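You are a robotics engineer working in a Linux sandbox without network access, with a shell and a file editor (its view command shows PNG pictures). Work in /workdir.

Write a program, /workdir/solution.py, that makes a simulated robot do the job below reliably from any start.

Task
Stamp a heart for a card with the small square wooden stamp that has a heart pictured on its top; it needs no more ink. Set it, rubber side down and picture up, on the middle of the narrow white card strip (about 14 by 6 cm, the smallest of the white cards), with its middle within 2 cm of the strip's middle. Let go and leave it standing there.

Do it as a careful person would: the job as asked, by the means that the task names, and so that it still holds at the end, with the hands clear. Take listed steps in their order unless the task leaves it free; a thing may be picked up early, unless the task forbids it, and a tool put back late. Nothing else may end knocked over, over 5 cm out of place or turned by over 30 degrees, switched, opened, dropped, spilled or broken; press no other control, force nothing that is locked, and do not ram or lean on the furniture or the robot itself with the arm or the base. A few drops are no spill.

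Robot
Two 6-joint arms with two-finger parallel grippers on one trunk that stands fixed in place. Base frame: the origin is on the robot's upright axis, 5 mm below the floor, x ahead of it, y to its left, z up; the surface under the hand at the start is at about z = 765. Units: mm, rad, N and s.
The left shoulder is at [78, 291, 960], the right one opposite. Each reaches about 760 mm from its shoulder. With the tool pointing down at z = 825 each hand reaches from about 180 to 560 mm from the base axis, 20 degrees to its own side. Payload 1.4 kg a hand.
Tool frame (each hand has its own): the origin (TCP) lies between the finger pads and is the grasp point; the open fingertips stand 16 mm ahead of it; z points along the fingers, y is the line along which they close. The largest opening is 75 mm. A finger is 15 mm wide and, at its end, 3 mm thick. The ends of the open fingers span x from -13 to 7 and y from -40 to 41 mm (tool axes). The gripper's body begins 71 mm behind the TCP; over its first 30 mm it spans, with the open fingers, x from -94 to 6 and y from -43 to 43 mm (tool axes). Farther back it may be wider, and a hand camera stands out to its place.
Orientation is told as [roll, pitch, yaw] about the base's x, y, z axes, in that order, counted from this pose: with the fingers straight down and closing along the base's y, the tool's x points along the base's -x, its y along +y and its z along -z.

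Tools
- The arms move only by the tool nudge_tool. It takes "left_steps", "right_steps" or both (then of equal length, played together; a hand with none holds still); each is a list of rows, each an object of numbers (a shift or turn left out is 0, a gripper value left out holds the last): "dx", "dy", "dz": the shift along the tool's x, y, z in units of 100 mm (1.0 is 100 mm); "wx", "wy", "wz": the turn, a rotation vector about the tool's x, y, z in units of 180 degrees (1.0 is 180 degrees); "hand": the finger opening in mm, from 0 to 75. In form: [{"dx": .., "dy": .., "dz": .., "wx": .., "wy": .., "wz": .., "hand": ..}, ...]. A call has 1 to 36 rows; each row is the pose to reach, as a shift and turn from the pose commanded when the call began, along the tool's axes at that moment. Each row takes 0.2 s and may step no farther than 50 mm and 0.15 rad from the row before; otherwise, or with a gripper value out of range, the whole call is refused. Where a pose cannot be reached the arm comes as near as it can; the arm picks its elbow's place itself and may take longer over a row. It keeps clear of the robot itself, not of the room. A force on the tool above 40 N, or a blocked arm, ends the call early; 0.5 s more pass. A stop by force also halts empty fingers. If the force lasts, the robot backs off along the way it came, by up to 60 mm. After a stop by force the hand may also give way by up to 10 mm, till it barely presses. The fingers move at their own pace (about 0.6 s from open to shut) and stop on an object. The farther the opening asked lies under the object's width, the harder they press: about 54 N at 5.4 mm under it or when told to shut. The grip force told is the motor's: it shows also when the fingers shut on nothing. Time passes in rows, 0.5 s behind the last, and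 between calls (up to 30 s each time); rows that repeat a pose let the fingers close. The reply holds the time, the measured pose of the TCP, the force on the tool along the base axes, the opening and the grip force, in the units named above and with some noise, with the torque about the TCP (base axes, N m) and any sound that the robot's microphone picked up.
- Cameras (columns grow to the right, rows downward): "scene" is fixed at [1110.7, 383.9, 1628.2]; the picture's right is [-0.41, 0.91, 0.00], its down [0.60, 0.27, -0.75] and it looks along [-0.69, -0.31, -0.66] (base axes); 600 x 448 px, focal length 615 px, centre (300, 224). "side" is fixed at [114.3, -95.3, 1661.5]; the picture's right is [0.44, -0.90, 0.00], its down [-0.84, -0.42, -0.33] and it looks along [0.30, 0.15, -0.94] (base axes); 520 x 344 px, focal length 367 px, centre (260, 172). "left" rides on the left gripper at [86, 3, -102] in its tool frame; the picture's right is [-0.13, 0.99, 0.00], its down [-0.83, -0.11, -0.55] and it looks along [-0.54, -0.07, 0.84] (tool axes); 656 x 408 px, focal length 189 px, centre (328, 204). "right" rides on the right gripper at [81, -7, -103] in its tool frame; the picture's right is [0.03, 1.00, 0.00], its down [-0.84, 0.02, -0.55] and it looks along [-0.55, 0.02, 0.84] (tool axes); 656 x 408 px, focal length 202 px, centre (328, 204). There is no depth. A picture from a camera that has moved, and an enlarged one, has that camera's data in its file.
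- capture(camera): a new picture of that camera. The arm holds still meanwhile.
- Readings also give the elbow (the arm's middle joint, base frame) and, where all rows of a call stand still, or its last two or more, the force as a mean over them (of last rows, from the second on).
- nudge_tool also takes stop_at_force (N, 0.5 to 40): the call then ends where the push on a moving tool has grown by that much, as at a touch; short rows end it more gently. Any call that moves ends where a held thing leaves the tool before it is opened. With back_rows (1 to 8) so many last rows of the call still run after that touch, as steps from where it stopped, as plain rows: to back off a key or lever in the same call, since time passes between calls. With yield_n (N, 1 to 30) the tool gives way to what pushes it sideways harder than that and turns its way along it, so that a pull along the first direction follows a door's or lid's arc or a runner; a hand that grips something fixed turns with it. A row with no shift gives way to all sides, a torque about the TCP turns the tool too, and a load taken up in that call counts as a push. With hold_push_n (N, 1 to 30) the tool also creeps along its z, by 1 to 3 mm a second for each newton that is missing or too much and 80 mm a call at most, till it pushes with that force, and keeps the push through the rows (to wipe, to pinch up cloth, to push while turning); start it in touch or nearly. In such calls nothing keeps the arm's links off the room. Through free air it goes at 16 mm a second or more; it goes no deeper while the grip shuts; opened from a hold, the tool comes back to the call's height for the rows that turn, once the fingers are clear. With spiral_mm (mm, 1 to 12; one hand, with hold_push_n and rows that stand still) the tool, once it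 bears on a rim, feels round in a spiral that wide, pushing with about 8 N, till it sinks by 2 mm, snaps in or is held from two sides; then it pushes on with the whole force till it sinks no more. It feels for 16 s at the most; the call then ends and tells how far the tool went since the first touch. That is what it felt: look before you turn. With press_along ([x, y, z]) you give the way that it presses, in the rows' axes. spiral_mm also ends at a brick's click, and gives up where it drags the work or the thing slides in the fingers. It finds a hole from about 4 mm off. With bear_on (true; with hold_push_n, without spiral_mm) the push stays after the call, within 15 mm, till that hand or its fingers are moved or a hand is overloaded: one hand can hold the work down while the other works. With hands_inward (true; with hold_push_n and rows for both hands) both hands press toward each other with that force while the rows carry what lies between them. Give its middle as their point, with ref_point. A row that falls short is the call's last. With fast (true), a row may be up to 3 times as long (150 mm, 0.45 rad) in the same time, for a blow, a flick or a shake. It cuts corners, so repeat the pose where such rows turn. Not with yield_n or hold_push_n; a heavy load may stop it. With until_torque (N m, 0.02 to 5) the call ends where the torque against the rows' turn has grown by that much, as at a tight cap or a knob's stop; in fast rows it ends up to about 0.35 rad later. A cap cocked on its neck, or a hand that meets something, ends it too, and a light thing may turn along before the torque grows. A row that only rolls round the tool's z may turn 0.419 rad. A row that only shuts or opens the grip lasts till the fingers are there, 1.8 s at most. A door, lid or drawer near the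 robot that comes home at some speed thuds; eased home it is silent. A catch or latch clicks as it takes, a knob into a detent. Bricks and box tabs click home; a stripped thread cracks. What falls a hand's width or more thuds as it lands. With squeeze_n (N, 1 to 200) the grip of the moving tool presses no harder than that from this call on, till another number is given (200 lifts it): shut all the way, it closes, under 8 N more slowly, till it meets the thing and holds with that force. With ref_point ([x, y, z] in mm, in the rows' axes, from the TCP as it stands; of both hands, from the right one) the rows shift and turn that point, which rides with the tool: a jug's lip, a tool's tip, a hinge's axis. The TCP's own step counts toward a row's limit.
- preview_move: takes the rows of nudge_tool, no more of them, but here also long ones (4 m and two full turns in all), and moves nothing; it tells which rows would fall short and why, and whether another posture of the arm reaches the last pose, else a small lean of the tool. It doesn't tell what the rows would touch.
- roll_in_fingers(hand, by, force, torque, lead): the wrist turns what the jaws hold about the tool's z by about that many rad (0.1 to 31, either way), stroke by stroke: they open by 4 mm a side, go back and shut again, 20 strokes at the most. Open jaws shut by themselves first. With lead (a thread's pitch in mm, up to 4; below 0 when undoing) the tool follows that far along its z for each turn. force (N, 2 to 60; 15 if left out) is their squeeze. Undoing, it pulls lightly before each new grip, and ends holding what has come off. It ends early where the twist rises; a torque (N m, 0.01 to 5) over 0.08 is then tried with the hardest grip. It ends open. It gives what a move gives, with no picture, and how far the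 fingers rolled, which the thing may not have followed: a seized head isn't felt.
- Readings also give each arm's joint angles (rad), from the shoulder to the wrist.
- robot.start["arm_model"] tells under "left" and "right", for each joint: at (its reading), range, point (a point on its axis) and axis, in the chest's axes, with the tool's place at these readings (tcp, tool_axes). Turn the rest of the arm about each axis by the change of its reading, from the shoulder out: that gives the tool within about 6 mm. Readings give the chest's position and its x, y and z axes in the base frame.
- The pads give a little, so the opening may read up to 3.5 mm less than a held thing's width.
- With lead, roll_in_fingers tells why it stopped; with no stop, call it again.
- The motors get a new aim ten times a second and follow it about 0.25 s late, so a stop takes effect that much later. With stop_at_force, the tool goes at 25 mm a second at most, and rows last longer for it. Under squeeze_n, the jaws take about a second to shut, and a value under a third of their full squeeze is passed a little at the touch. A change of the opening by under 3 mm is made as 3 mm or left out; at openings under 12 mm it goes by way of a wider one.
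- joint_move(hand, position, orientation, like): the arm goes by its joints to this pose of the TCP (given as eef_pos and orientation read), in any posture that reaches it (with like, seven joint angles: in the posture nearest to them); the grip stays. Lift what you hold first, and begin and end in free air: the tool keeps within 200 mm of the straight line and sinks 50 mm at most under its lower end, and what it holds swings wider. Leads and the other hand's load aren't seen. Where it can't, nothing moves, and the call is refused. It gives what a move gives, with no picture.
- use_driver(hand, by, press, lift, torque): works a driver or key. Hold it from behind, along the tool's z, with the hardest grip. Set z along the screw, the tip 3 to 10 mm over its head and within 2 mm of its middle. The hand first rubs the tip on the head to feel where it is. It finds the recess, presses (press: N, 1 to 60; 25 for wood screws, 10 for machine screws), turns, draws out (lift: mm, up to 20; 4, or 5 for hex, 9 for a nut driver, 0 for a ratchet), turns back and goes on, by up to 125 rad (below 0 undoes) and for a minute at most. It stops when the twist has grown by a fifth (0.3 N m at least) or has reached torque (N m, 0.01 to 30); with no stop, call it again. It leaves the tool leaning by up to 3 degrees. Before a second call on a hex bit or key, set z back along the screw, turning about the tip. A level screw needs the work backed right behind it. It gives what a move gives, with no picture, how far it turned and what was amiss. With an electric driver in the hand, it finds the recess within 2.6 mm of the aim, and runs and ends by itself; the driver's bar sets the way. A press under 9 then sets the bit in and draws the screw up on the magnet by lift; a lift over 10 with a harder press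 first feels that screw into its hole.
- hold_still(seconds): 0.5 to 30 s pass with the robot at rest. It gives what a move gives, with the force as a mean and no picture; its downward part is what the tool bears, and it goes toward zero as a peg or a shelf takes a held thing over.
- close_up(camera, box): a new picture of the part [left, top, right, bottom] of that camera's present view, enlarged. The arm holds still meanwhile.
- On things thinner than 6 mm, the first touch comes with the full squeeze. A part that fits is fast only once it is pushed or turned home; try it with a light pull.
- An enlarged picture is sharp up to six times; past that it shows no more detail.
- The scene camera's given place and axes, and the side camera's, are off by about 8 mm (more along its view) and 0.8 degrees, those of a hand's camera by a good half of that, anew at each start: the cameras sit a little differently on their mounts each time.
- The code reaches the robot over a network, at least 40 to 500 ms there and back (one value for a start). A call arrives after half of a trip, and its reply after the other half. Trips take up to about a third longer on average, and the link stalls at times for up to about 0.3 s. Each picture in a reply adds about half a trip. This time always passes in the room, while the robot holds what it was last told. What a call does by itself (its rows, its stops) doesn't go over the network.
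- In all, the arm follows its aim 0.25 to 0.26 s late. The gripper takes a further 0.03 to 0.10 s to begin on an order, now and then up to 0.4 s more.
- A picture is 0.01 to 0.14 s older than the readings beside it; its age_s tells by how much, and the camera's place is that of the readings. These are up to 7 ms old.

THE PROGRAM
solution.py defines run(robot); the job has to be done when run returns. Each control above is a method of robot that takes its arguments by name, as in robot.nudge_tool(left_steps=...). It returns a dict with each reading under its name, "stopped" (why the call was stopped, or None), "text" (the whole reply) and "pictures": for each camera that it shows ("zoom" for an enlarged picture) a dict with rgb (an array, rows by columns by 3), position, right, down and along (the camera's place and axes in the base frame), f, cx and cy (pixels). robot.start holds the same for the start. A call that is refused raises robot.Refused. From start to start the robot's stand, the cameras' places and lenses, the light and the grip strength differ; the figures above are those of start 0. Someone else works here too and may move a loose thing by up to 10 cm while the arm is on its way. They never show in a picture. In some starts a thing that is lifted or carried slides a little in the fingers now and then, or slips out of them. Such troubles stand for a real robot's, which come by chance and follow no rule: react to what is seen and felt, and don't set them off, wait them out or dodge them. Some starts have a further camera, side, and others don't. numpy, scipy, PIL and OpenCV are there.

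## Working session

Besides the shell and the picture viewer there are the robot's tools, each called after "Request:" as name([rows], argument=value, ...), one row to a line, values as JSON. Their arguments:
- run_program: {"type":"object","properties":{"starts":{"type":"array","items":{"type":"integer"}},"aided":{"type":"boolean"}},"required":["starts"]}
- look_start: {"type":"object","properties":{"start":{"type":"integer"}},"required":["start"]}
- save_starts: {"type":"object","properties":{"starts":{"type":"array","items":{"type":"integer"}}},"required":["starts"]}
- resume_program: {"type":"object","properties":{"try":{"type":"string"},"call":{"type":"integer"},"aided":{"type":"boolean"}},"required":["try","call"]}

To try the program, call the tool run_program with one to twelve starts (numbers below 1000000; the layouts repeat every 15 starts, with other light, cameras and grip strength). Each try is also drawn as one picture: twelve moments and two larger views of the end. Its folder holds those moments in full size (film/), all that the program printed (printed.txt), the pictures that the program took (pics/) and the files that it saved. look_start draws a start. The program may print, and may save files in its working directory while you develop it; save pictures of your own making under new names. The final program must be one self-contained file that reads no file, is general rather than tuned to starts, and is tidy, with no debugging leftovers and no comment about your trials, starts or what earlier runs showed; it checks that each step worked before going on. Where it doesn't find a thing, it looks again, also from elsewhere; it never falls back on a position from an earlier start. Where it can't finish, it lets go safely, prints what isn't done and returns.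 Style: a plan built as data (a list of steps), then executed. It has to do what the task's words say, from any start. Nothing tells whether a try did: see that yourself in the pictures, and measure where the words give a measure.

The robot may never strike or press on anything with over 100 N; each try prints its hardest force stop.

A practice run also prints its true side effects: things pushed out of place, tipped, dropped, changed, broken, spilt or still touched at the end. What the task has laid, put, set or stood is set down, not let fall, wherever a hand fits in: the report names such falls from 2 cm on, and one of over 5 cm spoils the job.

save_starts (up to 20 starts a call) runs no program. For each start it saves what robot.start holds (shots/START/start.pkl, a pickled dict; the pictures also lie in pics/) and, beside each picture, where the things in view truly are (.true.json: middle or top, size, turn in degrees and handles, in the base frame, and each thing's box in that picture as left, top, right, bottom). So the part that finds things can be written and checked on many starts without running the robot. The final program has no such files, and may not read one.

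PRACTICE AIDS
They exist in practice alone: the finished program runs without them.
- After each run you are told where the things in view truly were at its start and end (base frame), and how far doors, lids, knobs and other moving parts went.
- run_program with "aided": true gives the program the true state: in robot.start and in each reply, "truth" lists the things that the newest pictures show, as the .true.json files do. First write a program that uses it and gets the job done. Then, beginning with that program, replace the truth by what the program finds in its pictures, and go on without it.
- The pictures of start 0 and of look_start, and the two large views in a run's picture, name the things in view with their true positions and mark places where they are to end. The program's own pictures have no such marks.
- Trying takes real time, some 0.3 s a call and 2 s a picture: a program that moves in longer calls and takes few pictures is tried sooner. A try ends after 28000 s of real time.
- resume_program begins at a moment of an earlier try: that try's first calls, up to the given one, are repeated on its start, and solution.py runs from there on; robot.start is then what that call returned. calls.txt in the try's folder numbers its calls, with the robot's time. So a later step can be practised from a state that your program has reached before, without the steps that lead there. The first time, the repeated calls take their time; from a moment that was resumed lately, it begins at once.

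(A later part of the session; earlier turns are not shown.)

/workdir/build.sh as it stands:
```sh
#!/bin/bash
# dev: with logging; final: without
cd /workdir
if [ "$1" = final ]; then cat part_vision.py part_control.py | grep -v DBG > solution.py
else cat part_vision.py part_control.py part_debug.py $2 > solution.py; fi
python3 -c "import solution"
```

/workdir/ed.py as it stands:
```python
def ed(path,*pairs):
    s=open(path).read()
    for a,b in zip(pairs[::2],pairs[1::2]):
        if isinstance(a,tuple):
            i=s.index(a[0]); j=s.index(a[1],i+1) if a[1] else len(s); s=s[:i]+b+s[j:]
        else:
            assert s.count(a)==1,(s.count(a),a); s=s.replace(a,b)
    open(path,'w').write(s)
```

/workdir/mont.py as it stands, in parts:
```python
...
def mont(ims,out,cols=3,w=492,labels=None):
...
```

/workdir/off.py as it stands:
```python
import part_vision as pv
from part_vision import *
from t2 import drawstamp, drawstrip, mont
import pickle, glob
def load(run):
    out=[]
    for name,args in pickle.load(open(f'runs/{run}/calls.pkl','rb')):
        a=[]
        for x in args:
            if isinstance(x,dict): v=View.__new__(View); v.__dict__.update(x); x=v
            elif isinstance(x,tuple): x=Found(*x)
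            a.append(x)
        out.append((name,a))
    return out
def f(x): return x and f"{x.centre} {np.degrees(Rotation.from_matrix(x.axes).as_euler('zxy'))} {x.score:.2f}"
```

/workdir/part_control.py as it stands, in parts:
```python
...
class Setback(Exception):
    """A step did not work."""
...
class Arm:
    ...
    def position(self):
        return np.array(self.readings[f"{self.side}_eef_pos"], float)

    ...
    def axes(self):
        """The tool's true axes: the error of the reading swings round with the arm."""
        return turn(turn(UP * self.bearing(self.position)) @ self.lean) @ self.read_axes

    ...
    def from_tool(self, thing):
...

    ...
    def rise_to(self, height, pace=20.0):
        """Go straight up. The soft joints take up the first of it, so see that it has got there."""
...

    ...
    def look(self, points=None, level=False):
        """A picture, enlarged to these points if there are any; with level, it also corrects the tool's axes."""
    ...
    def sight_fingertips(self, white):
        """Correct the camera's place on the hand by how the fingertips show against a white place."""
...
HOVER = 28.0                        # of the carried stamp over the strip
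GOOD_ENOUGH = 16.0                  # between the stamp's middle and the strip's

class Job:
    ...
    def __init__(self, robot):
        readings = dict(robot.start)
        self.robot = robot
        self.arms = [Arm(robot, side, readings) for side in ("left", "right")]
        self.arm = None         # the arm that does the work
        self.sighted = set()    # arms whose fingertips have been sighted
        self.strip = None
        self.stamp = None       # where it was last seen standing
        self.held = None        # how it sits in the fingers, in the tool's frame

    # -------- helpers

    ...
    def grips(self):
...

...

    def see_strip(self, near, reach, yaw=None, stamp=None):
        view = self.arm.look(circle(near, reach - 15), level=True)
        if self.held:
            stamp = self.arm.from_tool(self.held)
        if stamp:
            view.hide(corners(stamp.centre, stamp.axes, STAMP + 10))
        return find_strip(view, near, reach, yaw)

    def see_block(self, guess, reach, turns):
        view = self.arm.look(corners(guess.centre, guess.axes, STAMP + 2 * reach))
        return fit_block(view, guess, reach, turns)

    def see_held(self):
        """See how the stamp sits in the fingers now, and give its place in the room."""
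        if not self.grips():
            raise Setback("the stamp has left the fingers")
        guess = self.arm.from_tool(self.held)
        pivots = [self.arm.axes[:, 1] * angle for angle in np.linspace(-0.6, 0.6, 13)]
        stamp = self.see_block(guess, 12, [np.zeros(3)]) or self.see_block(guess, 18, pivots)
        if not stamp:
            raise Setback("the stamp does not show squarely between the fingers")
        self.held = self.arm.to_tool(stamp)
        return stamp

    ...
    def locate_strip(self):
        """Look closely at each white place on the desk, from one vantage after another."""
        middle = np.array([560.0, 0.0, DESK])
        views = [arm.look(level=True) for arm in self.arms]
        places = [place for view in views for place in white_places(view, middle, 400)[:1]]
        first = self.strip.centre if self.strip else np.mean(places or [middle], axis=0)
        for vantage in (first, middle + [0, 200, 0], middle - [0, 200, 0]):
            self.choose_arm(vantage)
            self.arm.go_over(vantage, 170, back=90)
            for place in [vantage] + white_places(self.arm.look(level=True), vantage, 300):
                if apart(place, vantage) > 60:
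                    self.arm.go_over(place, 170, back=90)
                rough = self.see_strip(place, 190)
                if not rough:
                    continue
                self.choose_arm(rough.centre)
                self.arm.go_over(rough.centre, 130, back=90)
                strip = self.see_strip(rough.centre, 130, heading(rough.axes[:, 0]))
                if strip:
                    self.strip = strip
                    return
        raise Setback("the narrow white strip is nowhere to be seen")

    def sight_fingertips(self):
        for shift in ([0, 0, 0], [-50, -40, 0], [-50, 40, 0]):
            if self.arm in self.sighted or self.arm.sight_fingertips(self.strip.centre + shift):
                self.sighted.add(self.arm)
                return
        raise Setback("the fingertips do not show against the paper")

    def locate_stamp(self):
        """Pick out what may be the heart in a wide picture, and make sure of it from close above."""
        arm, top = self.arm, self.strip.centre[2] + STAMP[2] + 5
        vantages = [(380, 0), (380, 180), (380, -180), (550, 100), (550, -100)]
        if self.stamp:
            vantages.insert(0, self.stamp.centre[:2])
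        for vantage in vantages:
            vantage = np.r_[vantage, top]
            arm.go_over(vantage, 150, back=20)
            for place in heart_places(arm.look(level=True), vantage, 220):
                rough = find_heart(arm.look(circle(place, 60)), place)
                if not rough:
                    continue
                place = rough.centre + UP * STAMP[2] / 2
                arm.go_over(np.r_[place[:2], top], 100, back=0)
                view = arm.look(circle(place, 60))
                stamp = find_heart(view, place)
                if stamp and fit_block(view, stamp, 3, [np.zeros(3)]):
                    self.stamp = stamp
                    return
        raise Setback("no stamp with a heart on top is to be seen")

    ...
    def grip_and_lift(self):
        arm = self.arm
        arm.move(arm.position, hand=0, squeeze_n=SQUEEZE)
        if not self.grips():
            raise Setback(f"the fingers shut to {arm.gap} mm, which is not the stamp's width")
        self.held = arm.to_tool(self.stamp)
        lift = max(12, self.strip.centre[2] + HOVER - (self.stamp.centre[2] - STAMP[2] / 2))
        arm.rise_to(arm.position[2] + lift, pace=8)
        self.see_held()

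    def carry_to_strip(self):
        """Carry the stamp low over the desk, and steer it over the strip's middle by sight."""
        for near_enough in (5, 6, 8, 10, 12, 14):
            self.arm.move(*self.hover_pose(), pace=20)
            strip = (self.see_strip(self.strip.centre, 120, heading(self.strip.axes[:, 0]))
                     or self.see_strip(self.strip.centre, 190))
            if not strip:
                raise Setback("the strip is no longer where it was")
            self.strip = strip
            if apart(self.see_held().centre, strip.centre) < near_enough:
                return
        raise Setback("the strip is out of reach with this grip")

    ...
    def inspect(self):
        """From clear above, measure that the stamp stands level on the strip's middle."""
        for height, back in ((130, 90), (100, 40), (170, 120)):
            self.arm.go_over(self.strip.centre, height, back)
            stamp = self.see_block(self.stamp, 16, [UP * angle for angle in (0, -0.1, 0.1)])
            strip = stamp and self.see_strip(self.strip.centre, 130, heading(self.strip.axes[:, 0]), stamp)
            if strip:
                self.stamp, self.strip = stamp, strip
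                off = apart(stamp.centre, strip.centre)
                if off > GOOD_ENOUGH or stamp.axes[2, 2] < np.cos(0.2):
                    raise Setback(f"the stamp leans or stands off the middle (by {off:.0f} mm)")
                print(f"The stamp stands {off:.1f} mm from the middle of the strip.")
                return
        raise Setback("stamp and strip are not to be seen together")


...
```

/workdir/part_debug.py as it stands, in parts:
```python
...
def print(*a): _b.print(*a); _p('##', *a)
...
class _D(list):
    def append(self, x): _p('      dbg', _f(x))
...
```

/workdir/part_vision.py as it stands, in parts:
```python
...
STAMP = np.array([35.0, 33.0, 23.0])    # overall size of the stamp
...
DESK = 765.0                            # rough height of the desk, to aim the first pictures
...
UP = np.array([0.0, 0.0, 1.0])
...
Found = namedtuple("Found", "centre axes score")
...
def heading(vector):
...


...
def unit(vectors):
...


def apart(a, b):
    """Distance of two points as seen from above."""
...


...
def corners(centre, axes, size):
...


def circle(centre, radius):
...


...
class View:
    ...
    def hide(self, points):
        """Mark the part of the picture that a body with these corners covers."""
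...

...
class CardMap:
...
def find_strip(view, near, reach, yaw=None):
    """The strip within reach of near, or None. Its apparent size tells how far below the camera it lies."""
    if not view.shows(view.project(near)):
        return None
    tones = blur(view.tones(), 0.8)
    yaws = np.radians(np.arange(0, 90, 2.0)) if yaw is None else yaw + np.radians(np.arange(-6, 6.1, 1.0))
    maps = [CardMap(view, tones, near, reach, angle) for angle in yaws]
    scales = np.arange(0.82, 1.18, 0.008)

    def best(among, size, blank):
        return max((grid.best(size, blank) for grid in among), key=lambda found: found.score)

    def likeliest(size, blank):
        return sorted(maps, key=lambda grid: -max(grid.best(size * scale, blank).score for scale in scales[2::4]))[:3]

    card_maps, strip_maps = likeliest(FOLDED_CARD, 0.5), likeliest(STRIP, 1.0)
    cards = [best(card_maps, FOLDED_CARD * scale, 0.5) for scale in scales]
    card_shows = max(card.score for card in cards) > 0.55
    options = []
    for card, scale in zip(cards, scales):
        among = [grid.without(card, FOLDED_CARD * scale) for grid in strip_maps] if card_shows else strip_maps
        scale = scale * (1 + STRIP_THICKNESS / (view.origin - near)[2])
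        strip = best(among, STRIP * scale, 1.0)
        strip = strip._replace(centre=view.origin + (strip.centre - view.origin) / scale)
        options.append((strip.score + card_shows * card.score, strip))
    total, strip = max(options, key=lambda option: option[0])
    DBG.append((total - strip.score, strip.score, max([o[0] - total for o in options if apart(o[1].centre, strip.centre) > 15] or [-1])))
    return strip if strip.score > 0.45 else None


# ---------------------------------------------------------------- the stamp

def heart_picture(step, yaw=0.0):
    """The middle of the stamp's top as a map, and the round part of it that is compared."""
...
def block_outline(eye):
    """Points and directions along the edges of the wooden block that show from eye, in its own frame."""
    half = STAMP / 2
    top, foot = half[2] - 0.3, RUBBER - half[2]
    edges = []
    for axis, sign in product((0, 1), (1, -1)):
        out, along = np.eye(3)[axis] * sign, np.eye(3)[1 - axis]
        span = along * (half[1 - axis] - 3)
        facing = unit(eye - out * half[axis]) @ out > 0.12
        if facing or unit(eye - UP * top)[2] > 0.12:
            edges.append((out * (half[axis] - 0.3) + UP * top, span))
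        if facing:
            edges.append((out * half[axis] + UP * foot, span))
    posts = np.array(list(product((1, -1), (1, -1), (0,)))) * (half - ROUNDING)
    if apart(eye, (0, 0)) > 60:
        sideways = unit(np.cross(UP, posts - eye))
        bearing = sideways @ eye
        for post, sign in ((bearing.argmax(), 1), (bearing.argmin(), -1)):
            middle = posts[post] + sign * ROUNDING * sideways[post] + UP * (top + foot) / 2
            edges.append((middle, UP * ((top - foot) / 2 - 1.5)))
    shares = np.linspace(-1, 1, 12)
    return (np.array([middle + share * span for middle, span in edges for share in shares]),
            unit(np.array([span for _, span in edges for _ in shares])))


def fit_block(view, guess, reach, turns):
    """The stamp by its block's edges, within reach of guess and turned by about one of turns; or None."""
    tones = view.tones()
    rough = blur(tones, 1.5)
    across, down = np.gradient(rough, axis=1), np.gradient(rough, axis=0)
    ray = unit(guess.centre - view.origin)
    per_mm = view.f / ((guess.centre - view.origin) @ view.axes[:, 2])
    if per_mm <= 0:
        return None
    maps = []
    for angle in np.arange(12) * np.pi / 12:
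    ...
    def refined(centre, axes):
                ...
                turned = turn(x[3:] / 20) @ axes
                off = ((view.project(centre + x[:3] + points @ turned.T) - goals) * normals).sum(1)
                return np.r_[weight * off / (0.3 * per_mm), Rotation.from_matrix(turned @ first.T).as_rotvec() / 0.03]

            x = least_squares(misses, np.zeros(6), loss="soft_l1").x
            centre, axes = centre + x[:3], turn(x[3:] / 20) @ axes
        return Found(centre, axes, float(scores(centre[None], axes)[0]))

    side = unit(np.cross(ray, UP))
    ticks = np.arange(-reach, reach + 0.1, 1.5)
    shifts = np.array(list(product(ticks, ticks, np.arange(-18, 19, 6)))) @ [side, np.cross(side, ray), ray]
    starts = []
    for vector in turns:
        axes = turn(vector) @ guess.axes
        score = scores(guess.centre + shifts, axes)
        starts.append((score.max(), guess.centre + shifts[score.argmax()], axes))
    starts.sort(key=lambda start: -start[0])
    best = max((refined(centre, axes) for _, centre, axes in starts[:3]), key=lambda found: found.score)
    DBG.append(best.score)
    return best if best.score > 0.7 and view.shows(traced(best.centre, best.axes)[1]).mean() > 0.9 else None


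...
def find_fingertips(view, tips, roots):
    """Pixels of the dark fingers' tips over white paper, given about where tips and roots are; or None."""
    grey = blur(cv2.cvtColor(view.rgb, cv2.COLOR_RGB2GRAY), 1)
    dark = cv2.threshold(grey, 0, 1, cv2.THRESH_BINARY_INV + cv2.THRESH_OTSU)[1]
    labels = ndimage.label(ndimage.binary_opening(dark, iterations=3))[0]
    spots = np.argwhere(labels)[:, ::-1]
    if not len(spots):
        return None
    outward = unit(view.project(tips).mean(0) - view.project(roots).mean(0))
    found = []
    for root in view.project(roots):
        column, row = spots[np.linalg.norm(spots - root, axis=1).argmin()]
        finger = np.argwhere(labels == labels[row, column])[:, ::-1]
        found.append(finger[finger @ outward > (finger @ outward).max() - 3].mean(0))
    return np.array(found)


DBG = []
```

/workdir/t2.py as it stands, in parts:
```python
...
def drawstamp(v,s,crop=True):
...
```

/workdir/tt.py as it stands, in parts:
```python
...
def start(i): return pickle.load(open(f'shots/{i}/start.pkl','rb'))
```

View /workdir/m.png

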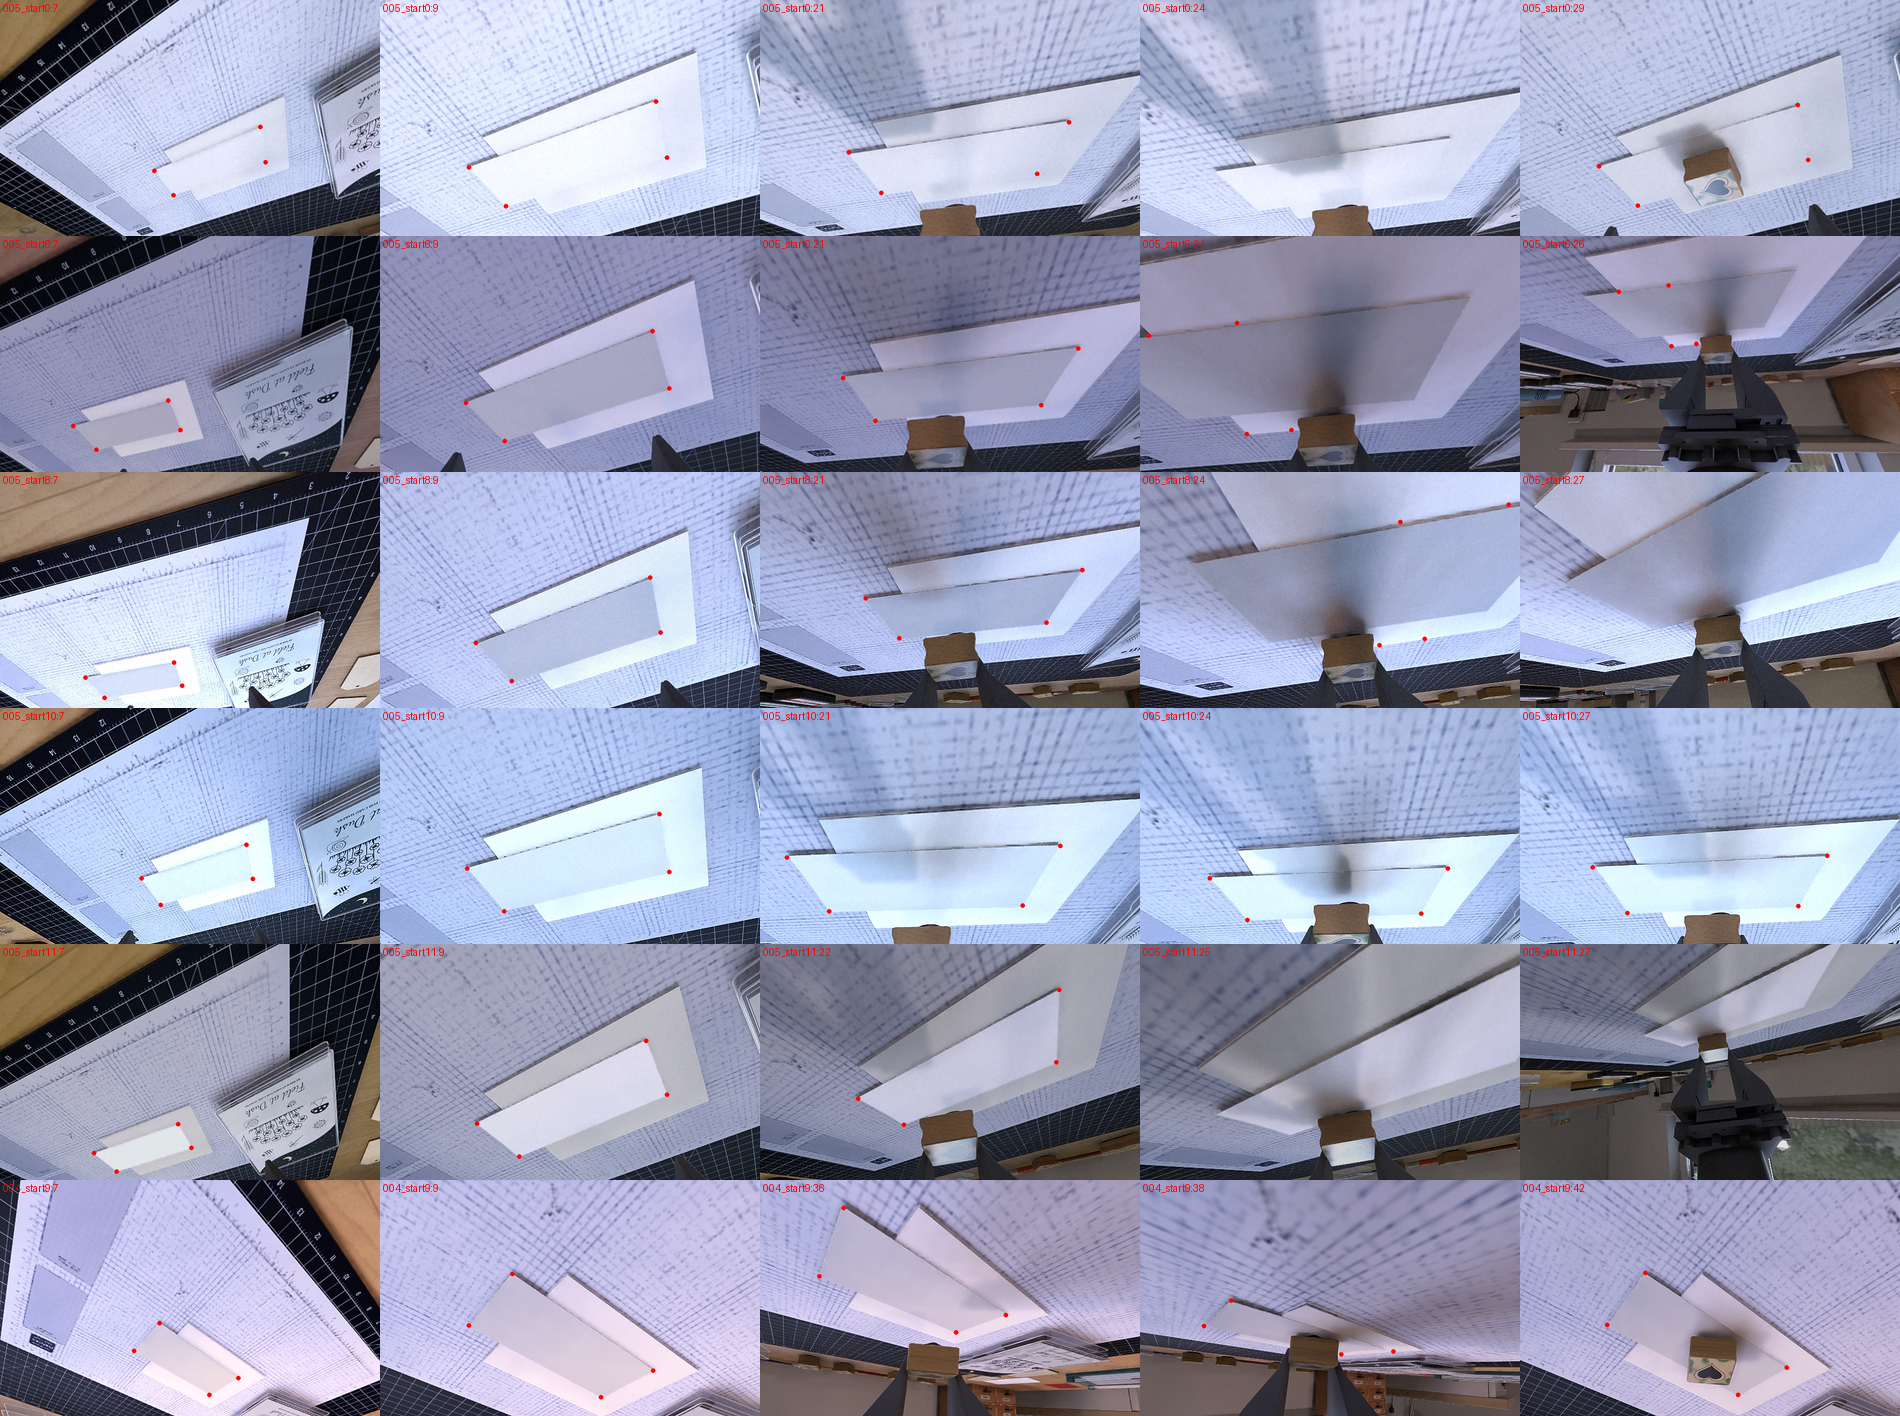

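```bash
cd /workdir && sed -n '/## Could/,/STEP find the strip/p' runs/005_start8/out.txt | cut -c1-170 | head -24; tail -12 runs/005_start11/out.txt | cut -c1-170; grep -n "##" runs/005_start6/out.txt; cat > /tmp/a.py <<'E'
import sys; sys.path.insert(0,'/workdir')
from off import *
ims=[];lab=[]
L=load('005_start11')
for k in (47,48):
    n,a=L[k]; s=fit_block(*a); ims.append(drawstamp(a[0],s,False)); lab.append(str(k)); print(f(a[1]),f(s))
for k,(n,a) in enumerate(L):
    if n=='find_fingertips':
        im=a[0].rgb.copy()
        for p in find_fingertips(*a): cv2.circle(im,tuple(np.int32(p)),4,(255,0,0),-1)
        ims.append(im); lab.append(str(k))
mont(ims,'m.png',4,450,lab)
E
python3 /tmp/a.py
```

```text
## Could not carry it over the strip: the strip is no longer where it was
 c54 76.7 l d30.4 [752.2, 297.6, 796.4] F [-6.1, 0.8, 8.1] 32.3   | [735.0, 299.0, 779.0] 21 761.0 [648.0, 279.0, 766.0]
 c55 77.8 l d28.9 [744.1, 296.9, 797.8] F [-2.3, 0.9, 4.8] 32.3   | [726.0, 298.0, 780.0] 24 761.0 [639.0, 280.0, 766.0]
 c56 78.9 l d27.5 [725.5, 295.6, 798.6] F [-5.6, 0.4, 1.6] 32.3   | [706.0, 297.0, 782.0] 29 761.0 [617.0, 286.0, 766.0]
 c57 80.1 l d26.7 [711.4, 295.2, 799.5] F [-2.5, 0.9, 0.6] 32.3   | [690.0, 296.0, 783.0] 33 762.0 [601.0, 290.0, 766.0]
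 c58 86.1 l d501.3 [286.3, 27.8, 832.4] F [-0.5, 2.1, 0.2] 32.0   | [287.0, 53.0, 825.0] 39 804.0 [579.0, 289.0, 766.0]
 c59 87.3 l d11.1 [286.0, 27.1, 827.3] F [3.0, -1.2, 1.8] 32.0   | [287.0, 52.0, 819.0] 39 799.0 [579.0, 289.0, 766.0]
 c60 88.4 l d8.5 [285.3, 26.7, 817.9] F [0.5, 0.5, 1.7] 32.0   | [286.0, 52.0, 810.0] 39 790.0 [579.0, 289.0, 766.0]
 c61 89.5 l d4.8 [285.3, 26.8, 812.8] F [0.0, 0.5, 1.8] 32.0   | [287.0, 52.0, 805.0] 39 784.0 [579.0, 289.0, 766.0]
 c62 90.5 l d2.3 [285.4, 26.6, 811.2] F [-0.1, -0.1, 2.7] 32.0   | [287.0, 52.0, 803.0] 39 783.0 [579.0, 289.0, 766.0]
 c63 91.4 l d2.0 [285.4, 26.8, 809.3] F [0.1, -0.1, 2.1] 32.0   | [287.0, 52.0, 801.0] 39 781.0 [579.0, 289.0, 766.0]
 c64 92.3 l d2.0 [285.7, 26.5, 806.2] F [2.0, -1.3, 1.4] 32.0   | [287.0, 52.0, 798.0] 39 778.0 [579.0, 289.0, 766.0]
 c65 93.2 l d2.0 [285.9, 26.4, 805.2] F [-0.5, 1.5, 2.7] 32.0   | [287.0, 51.0, 797.0] 39 777.0 [579.0, 289.0, 766.0]
 c66 94.1 l d2.0 [286.1, 26.0, 804.9] F [1.3, -0.1, 3.2] 32.0   | [287.0, 51.0, 797.0] 39 777.0 [579.0, 289.0, 766.0]
 c67 95.3 l d0.0 [285.9, 23.0, 805.8] F [1.0, 0.2, 3.4] 74.8   | [304.0, 56.0, 790.0] 0 779.0 [579.0, 289.0, 766.0]
 c68 96.8 l d69.2 [281.4, 29.0, 863.3] F [0.4, 0.6, -4.3] 74.8   | [300.0, 58.0, 790.0] 0 779.0 [579.0, 289.0, 766.0]
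 c69 97.8 l d11.7 [281.6, 28.4, 874.9] F [-0.1, -0.9, -1.9] 74.8   | [300.0, 58.0, 790.0] 0 779.0 [579.0, 289.0, 766.0]
STEP find the strip
## Could not find the stamp: no stamp with a heart on top is to be seen
 c117 152.0 l d46.1 [481.5, -43.6, 857.1] F [-1.1, -0.7, -3.1] 74.8   | [227.0, 48.0, 778.0] 90 761.0 [579.0, 289.0, 766.0]
 c118 153.0 l d17.9 [483.4, -44.9, 876.3] F [-5.2, 5.2, -3.1] 74.8   | [227.0, 48.0, 778.0] 90 761.0 [579.0, 289.0, 766.0]
STEP find the strip
## Could not find the stamp: no stamp with a heart on top is to be seen
 c164 195.8 l d10.8 [478.3, -47.0, 873.7] F [-7.2, 5.3, -0.9] 74.8   | [227.0, 48.0, 778.0] 90 761.0 [519.0, 265.0, 766.0]
 c140 176.2 r d20.2 [658.2, -114.0, 810.4] F [-3.7, -0.8, 2.3] 75.1   | [341.0, -66.0, 792.0] 0 780.0 [698.0, 95.0, 767.0]
    79 levelling [ 3.  -2.3 -0.1]
      dbg (0.53, 0.56, 1.07)
    80 find_strip [842.4 -59.3 667.7] [102.   0.   0.] 0.56
STEP sight the fingertips
 c142 178.7 r d45.6 [663.7, -115.9, 781.3] F [2.4, 0.8, 1.8] 75.1  ['row 3 (row 3: the arm is stretched; short by 8.0 mm and 0.07 rad)'] | [341.0, -66.0, 792.0] 0 780.0 [
    81 find_fingertips [[ 2.5 40.9]
 [ 2.5 40.9]]
      dbg (tips, [-80.7   8.4 110. ], [  3.9  -0.2 136.7], 36.44)
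 c144 179.9 r d59.3 [642.8, -138.4, 789.2] F [-5.3, 0.1, 2.2] 75.1   | [341.0, -66.0, 792.0] 0 780.0 [681.0, 68.0, 767.0]
    82 find_fingertips [[ 2.5 75.9]
 [ 2.5 75.9]]
79:## Could not carry it over the strip: the strip is no longer where it was
199:## Could not carry it over the strip: the strip is out of reach with this grip
332:## Could not carry it over the strip: the strip is out of reach with this grip
386:## Could not find the stamp: the move was stopped: stopped in row 12 (left hand): the force on the tool passed its limit at 92 N (the readings are from after the stop); the commanded pose is now the measured one
401:## Could not find the strip: the move was stopped: stopped in row 2 (left hand): the force on the tool passed its limit at 40 N (the readings are from after the stop); the commanded pose is now the measured one
433:## Could not find the stamp: the move was stopped: stopped in row 4 (left hand): the arm was blocked (hand on something outside); the commanded pose is now the measured one
513:## Could not carry it over the strip: the move was stopped: stopped in row 7 (left hand): the held thing left the tool; the commanded pose is now the measured one
517:## Not done: carry it over the strip; set it down; let go and draw back; see that it stands on the middle.
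[324.  -62.8 809.3] [-92.4   1.    1.1] 0.88 None
[324.  -62.8 809.3] [-92.4   1.    1.1] 0.88 [322.6 -60.5 805.5] [-94.   11.5  -0.5] 0.79
```

View /workdir/m.png

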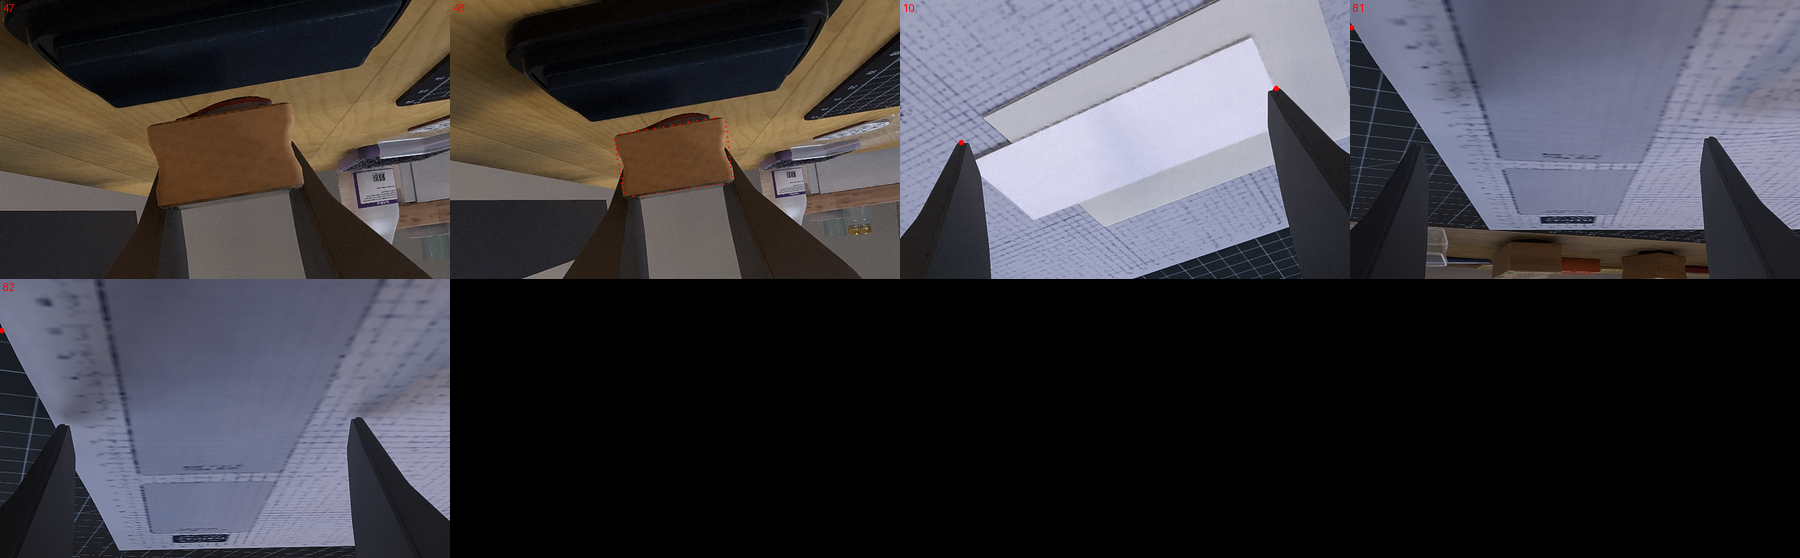

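```bash
cd /workdir && cat > /tmp/e.py <<'E'
import sys; sys.path.insert(0,'/workdir')
from ed import ed
ed('part_vision.py',
"        options.append((strip.score + card_shows * card.score, strip))\n    total, strip = max(options, key=lambda option: option[0])\n",
"        options.append((strip, card_shows * card.score))\n    strip, support = max(options, key=lambda option: option[0].score + option[1])\n",
("    DBG.append((total - strip.score","\n\n# ---------------------------------------------------------------- the stamp"),
"    DBG.append((support, strip.score))\n    return strip._replace(score=strip.score + max(support - 0.55, 0) / 2)\n",
'"""The strip within reach of near, or None. Its apparent size tells how far below the camera it lies."""',
'"""The best match with the strip within reach of near. Its apparent size tells how low it lies."""',
"unit(eye - UP * top)[2] > 0.12","unit(eye - UP * top)[2] > 0.2",
("    shares = np.linspace(-1, 1, 12)","\n\ndef fit_block"),
'''    samples = [(middle + share * span, unit(span)) for middle, span in edges
               for share in np.linspace(-1, 1, 2 + int(np.linalg.norm(np.cross(span, unit(eye - middle)))))]
    return np.moveaxis(samples, 1, 0)
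''',
"    return np.array(found)\n","    return np.array(found) if np.linalg.norm(found[0] - found[1]) > 50 else None\n",
)
E
python3 /tmp/e.py; cat > t4.py <<'E'
import sys,time,os
os.environ['OMP_NUM_THREADS']='1'
from off import *
sys.path.insert(0,'/tmp'); import pv_old
from multiprocessing import Pool
cv2.setNumThreads(1)
def one(x):
    r,i,a=x; t=time.time(); s=fit_block(*a); t=time.time()-t; o=pv_old.fit_block(*a)
    return r,i,s,(pv.DBG[-1],pv_old.DBG[-1]),t,drawstamp(a[0],s),o and Found(*o)
if __name__=='__main__':
    J=[]
    for spec in sys.argv[1:]:
        r,_,idx=spec.partition(':'); L=load(r)
        ks=[k for k,(n,a) in enumerate(L) if n=='fit_block']
        ks=[int(k) for k in idx.split(',')] if idx else ks[:16]
        J+=[(r,k,L[k][1]) for k in ks]
    R=Pool(2).map(one,J)
    for r,i,s,d,t,im,o in R: print(r,i,f(s),'|',np.round(np.array(d)*100),s and o and s.centre-o.centre)
    mont([x[5] for x in R],'m.png',min(8,len(R)),max(220,min(650,1800//len(R))),[f'{x[0]}:{x[1]}' for x in R])
E
python3 t4.py 005_start{0,11} 004_start9
```

```text
005_start0 15 [323.2 -18.9 792.3] [-96.1   1.5   1.3] 0.99 | [ 99. 100.] [ 0.1 -0.1 -0.3]
005_start0 16 [318.  -24.9 790.7] [-96.   -1.7   0.3] 0.98 | [98. 98.] [-0.3 -1.6 -1.3]
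005_start0 17 [316.2 -24.6 792.4] [-96.3   0.    0.3] 0.94 | [94. 93.] [-0.1 -0.5 -0.2]
005_start0 18 [316.3 -24.6 792.9] [-96.4   0.1   0.3] 0.91 | [91. 90.] [-0.1 -0.5 -0.2]
005_start0 19 [311.3 -20.3 805.7] [-98.6   1.    1.4] 0.90 | [90. 87.] [-0.1  0.1  0.1]
005_start0 22 [605.4  57.5 818.2] [-10.    0.2  -1.2] 0.95 | [95. 94.] [-0.1  0.   0. ]
005_start0 25 [612.1  68.5 803.1] [-9.9  0.5  0.1] 0.94 | [94. 94.] [-0.1  0.1  0. ]
005_start0 26 [614.4  67.7 786.5] [-9.6  0.4 -0.4] 0.93 | [93. 93.] [-0.3  0.1  0.1]
005_start0 27 [614.   66.  777.1] [-8.8  0.7  0.3] 0.94 | [94. 92.] [-0.2  0.   0.1]
005_start11 15 [331.7 -64.7 786.6] [-93.7   1.4   1.3] 0.99 | [99. 99.] [ 0.1 -0.1 -0.1]
005_start11 16 [326.2 -65.9 792.4] [-93.4   0.6   0.2] 0.99 | [99. 99.] [-0.  -0.3 -0.2]
005_start11 17 [324.6 -66.4 793.3] [-95.    0.4   1.1] 0.97 | [97. 96.] [-0.1 -0.5 -0.2]
005_start11 18 [324.7 -66.6 793.7] [-94.8   0.3   0.8] 0.94 | [94. 93.] [-0.  -0.6 -0.2]
005_start11 19 [324.9 -66.3 793.8] [-94.9   0.3   0.9] 0.95 | [95. 94.] [-0.1 -0.5 -0.2]
005_start11 20 [324.1 -64.2 806. ] [-93.9   1.    1.6] 0.91 | [91. 90.] [0.1 0.2 0.1]
005_start11 23 [612.9  21.2 814.4] [-26.4  -0.9  -1.6] 0.84 | [84. 87.] [ 0.2 -0.1 -0.1]
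005_start11 42 [333.3 -65.1 787.9] [-89.3   0.9   1.1] 0.96 | [96. 96.] [ 0.  -0.1 -0.1]
005_start11 43 [328.  -67.  794.6] [-89.9   0.6  -0.2] 0.97 | [97. 95.] [-0.1 -0.2 -0.1]
005_start11 44 [326.9 -67.  797.2] [-90.3  -3.7   0.5] 0.89 | [89. 85.] [1.  0.1 0.4]
005_start11 45 [326.8 -67.6 797.3] [-89.9  -4.    0.6] 0.88 | [88. 84.] [ 1.9 -0.2  0.6]
005_start11 46 [326.7 -66.2 797.4] [-92.6  -3.1   1.1] 0.91 | [91. 88.] [-0.  -0.3 -0.1]
005_start11 47 None | [63. 51.] None
005_start11 48 None | [63. 79.] None
005_start11 53 [635.9 -94.9 779.4] [-48.4   5.6   5.7] 0.92 | [92. 91.] [-0.2  0.1 -0.2]
005_start11 58 [635.8 -95.3 779.6] [-49.1   4.6   4.9] 0.92 | [92. 91.] [ 0.1 -0.1 -0.2]
004_start9 15 [337.5 -79.7 776. ] [-96.8  -1.4   1.8] 1.00 | [100. 100.] [ 0.   0.  -0.1]
004_start9 29 [340.4 -76.9 774.7] [-96.5  -1.   -0.1] 0.99 | [99. 99.] [ 0.   0.  -0.1]
004_start9 30 [344.8 -82.  777.6] [-95.3   0.1  -1.3] 0.99 | [99. 99.] [ 0.1  0.  -0. ]
004_start9 31 [345.9 -83.8 777.1] [-103.1   -1.8   -0.4] 0.98 | [98. 97.] [ 2.9 -0.8 -1. ]
004_start9 32 [346.1 -83.3 777.1] [-101.3   -1.    -0.1] 0.99 | [99. 99.] [ 0.  0. -0.]
004_start9 33 [337.9 -87.8 794.2] [-95.3  -0.9  -1. ] 0.99 | [99. 99.] [ 0.  -0.   0.4]
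004_start9 34 [626.5  13.6 806.3] [-60.8   0.7  -0.2] 0.99 | [99. 99.] [0.1 0.  0.3]
004_start9 39 [623.8   5.4 770.7] [-58.    4.3  -4.6] 0.99 | [99. 96.] [-0.1 -0.3  5.8]
004_start9 40 [622.3  11.3 768.8] [-60.1   0.5   0.8] 0.98 | [98. 98.] [ 1.1  1.  -1.1]
```

View /workdir/m.png

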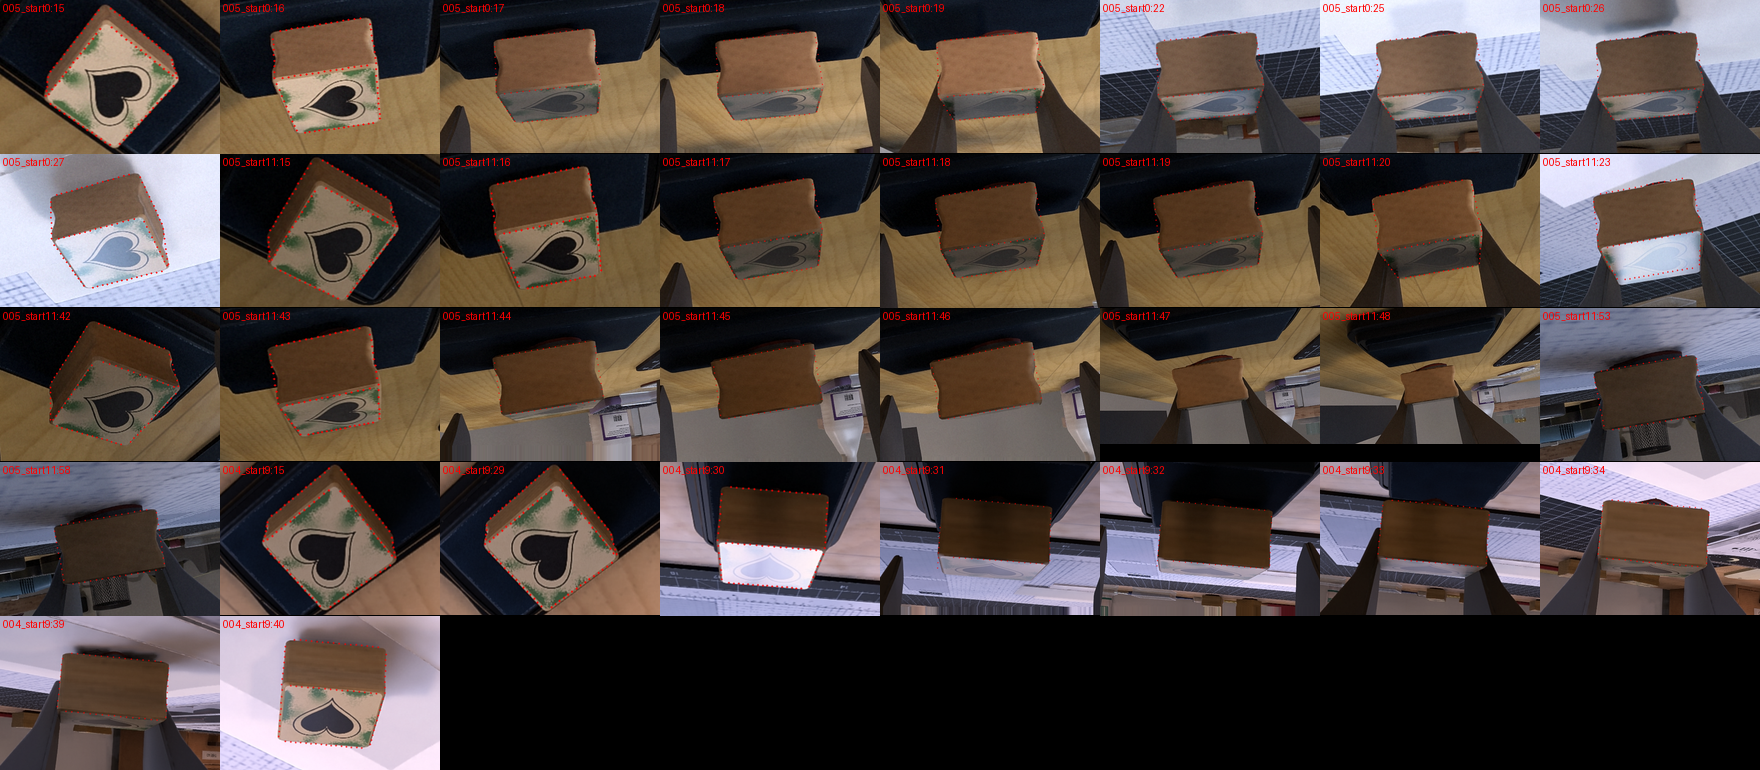

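```bash
cd /workdir && cat > /tmp/e.py <<'E'
import sys; sys.path.insert(0,'/workdir')
from ed import ed
ed('part_vision.py',
("        starts.append((score.max()","    DBG.append(best.score)"),
'''        starts.append(Found(guess.centre + shifts[score.argmax()], axes, score.max()))
    best = max((refined(start.centre, start.axes) for start in sorted(starts, key=merit)[-3:]), key=merit)
''',
"    side = unit(np.cross(ray, UP))\n",
'''    def merit(found):
        return found.score - 0.2 * Rotation.from_matrix(found.axes.T @ guess.axes).magnitude()

    side = unit(np.cross(ray, UP))
''')
ed('part_control.py',
"        self.held = None        # how it sits in the fingers, in the tool's frame\n",
"        self.held = None        # how it sits in the fingers, in the tool's frame\n        self.grasp_axes = None  # of the tool when it took the stamp\n",
("    def see_strip(","    def see_block("),
'''    def see_strip(self, near, reach, yaw=None, stamp=None):
        """The best match with the strip around near, if it lies about as high as the desk; or None."""
        view = self.arm.look(circle(near, reach - 15), level=True)
        if self.held:
            stamp = self.arm.from_tool(self.held)
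        if stamp:
            view.hide(corners(stamp.centre, stamp.axes, STAMP + 10))
        strip = find_strip(view, near, reach, yaw)
        return strip if strip and strip.score > 0.4 and abs(strip.centre[2] - DESK) < 35 else None

    def see_strip_again(self, strip, stamp=None):
        """A fair match will do where the strip was seen before; anywhere else it has to be a clear one."""
        for reach, yaw in ((125, heading(strip.axes[:, 0])), (190, None)):
            found = self.see_strip(strip.centre, reach, yaw, stamp)
            if found and abs(found.centre[2] - strip.centre[2]) < 18:
                if found.score > CLEAR_MATCH or apart(found.centre, strip.centre) < 18:
                    return found
        return None

''',
'''        guess = self.arm.from_tool(self.held)
        pivots = [self.arm.axes[:, 1] * angle for angle in np.linspace(-0.6, 0.6, 13)]
        stamp = self.see_block(guess, 12, [np.zeros(3)]) or self.see_block(guess, 18, pivots)
''','''        guess = self.arm.from_tool(self.held)
        pivots = [self.arm.axes[:, 1] * angle for angle in np.linspace(-0.6, 0.6, 17)]
        stamp = self.see_block(guess, 12, pivots) or self.see_block(guess, 20, pivots)
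''',
"GOOD_ENOUGH = 16.0 ","CLEAR_MATCH = 0.7                   # score from which a sighting of the strip is beyond doubt\nGOOD_ENOUGH = 16.0 ",
"                if not rough:\n                    continue\n                self.choose_arm","                if not rough or rough.score < 0.5:\n                    continue\n                self.choose_arm",
"                if strip:\n                    self.strip = strip\n                    return\n        raise Setback(\"the narrow",
"                if strip and strip.score > CLEAR_MATCH - 0.15 * (apart(strip.centre, rough.centre) < 10):\n                    self.strip = strip\n                    return\n        raise Setback(\"the narrow",
("    def sight_fingertips(self):","    def locate_stamp"),
'''    def sight_fingertips(self):
        if self.arm in self.sighted:
            return
        for shift in ([0, 0, 0], [-50, -40, 0], [-50, 40, 0]):
            if self.arm.sight_fingertips(self.strip.centre + shift):
                self.sighted.add(self.arm)
                self.strip = self.see_strip_again(self.strip) or self.strip
                return
        raise Setback("the fingertips do not show against the paper")

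''',
'''        arm.rise_to(arm.position[2] + lift, pace=8)
        self.see_held()
''','''        arm.rise_to(arm.position[2] + lift, pace=8)
        if not self.grips():
            raise Setback("the stamp did not come along")
''',
'''            strip = (self.see_strip(self.strip.centre, 120, heading(self.strip.axes[:, 0]))
                     or self.see_strip(self.strip.centre, 190))
''','''            strip = self.see_strip_again(self.strip)
''',
"self.see_strip(self.strip.centre, 130, heading(self.strip.axes[:, 0]), stamp)","self.see_strip_again(self.strip, stamp)",
)
E
python3 /tmp/e.py; ./build.sh dev
```

```text
(no output)
```

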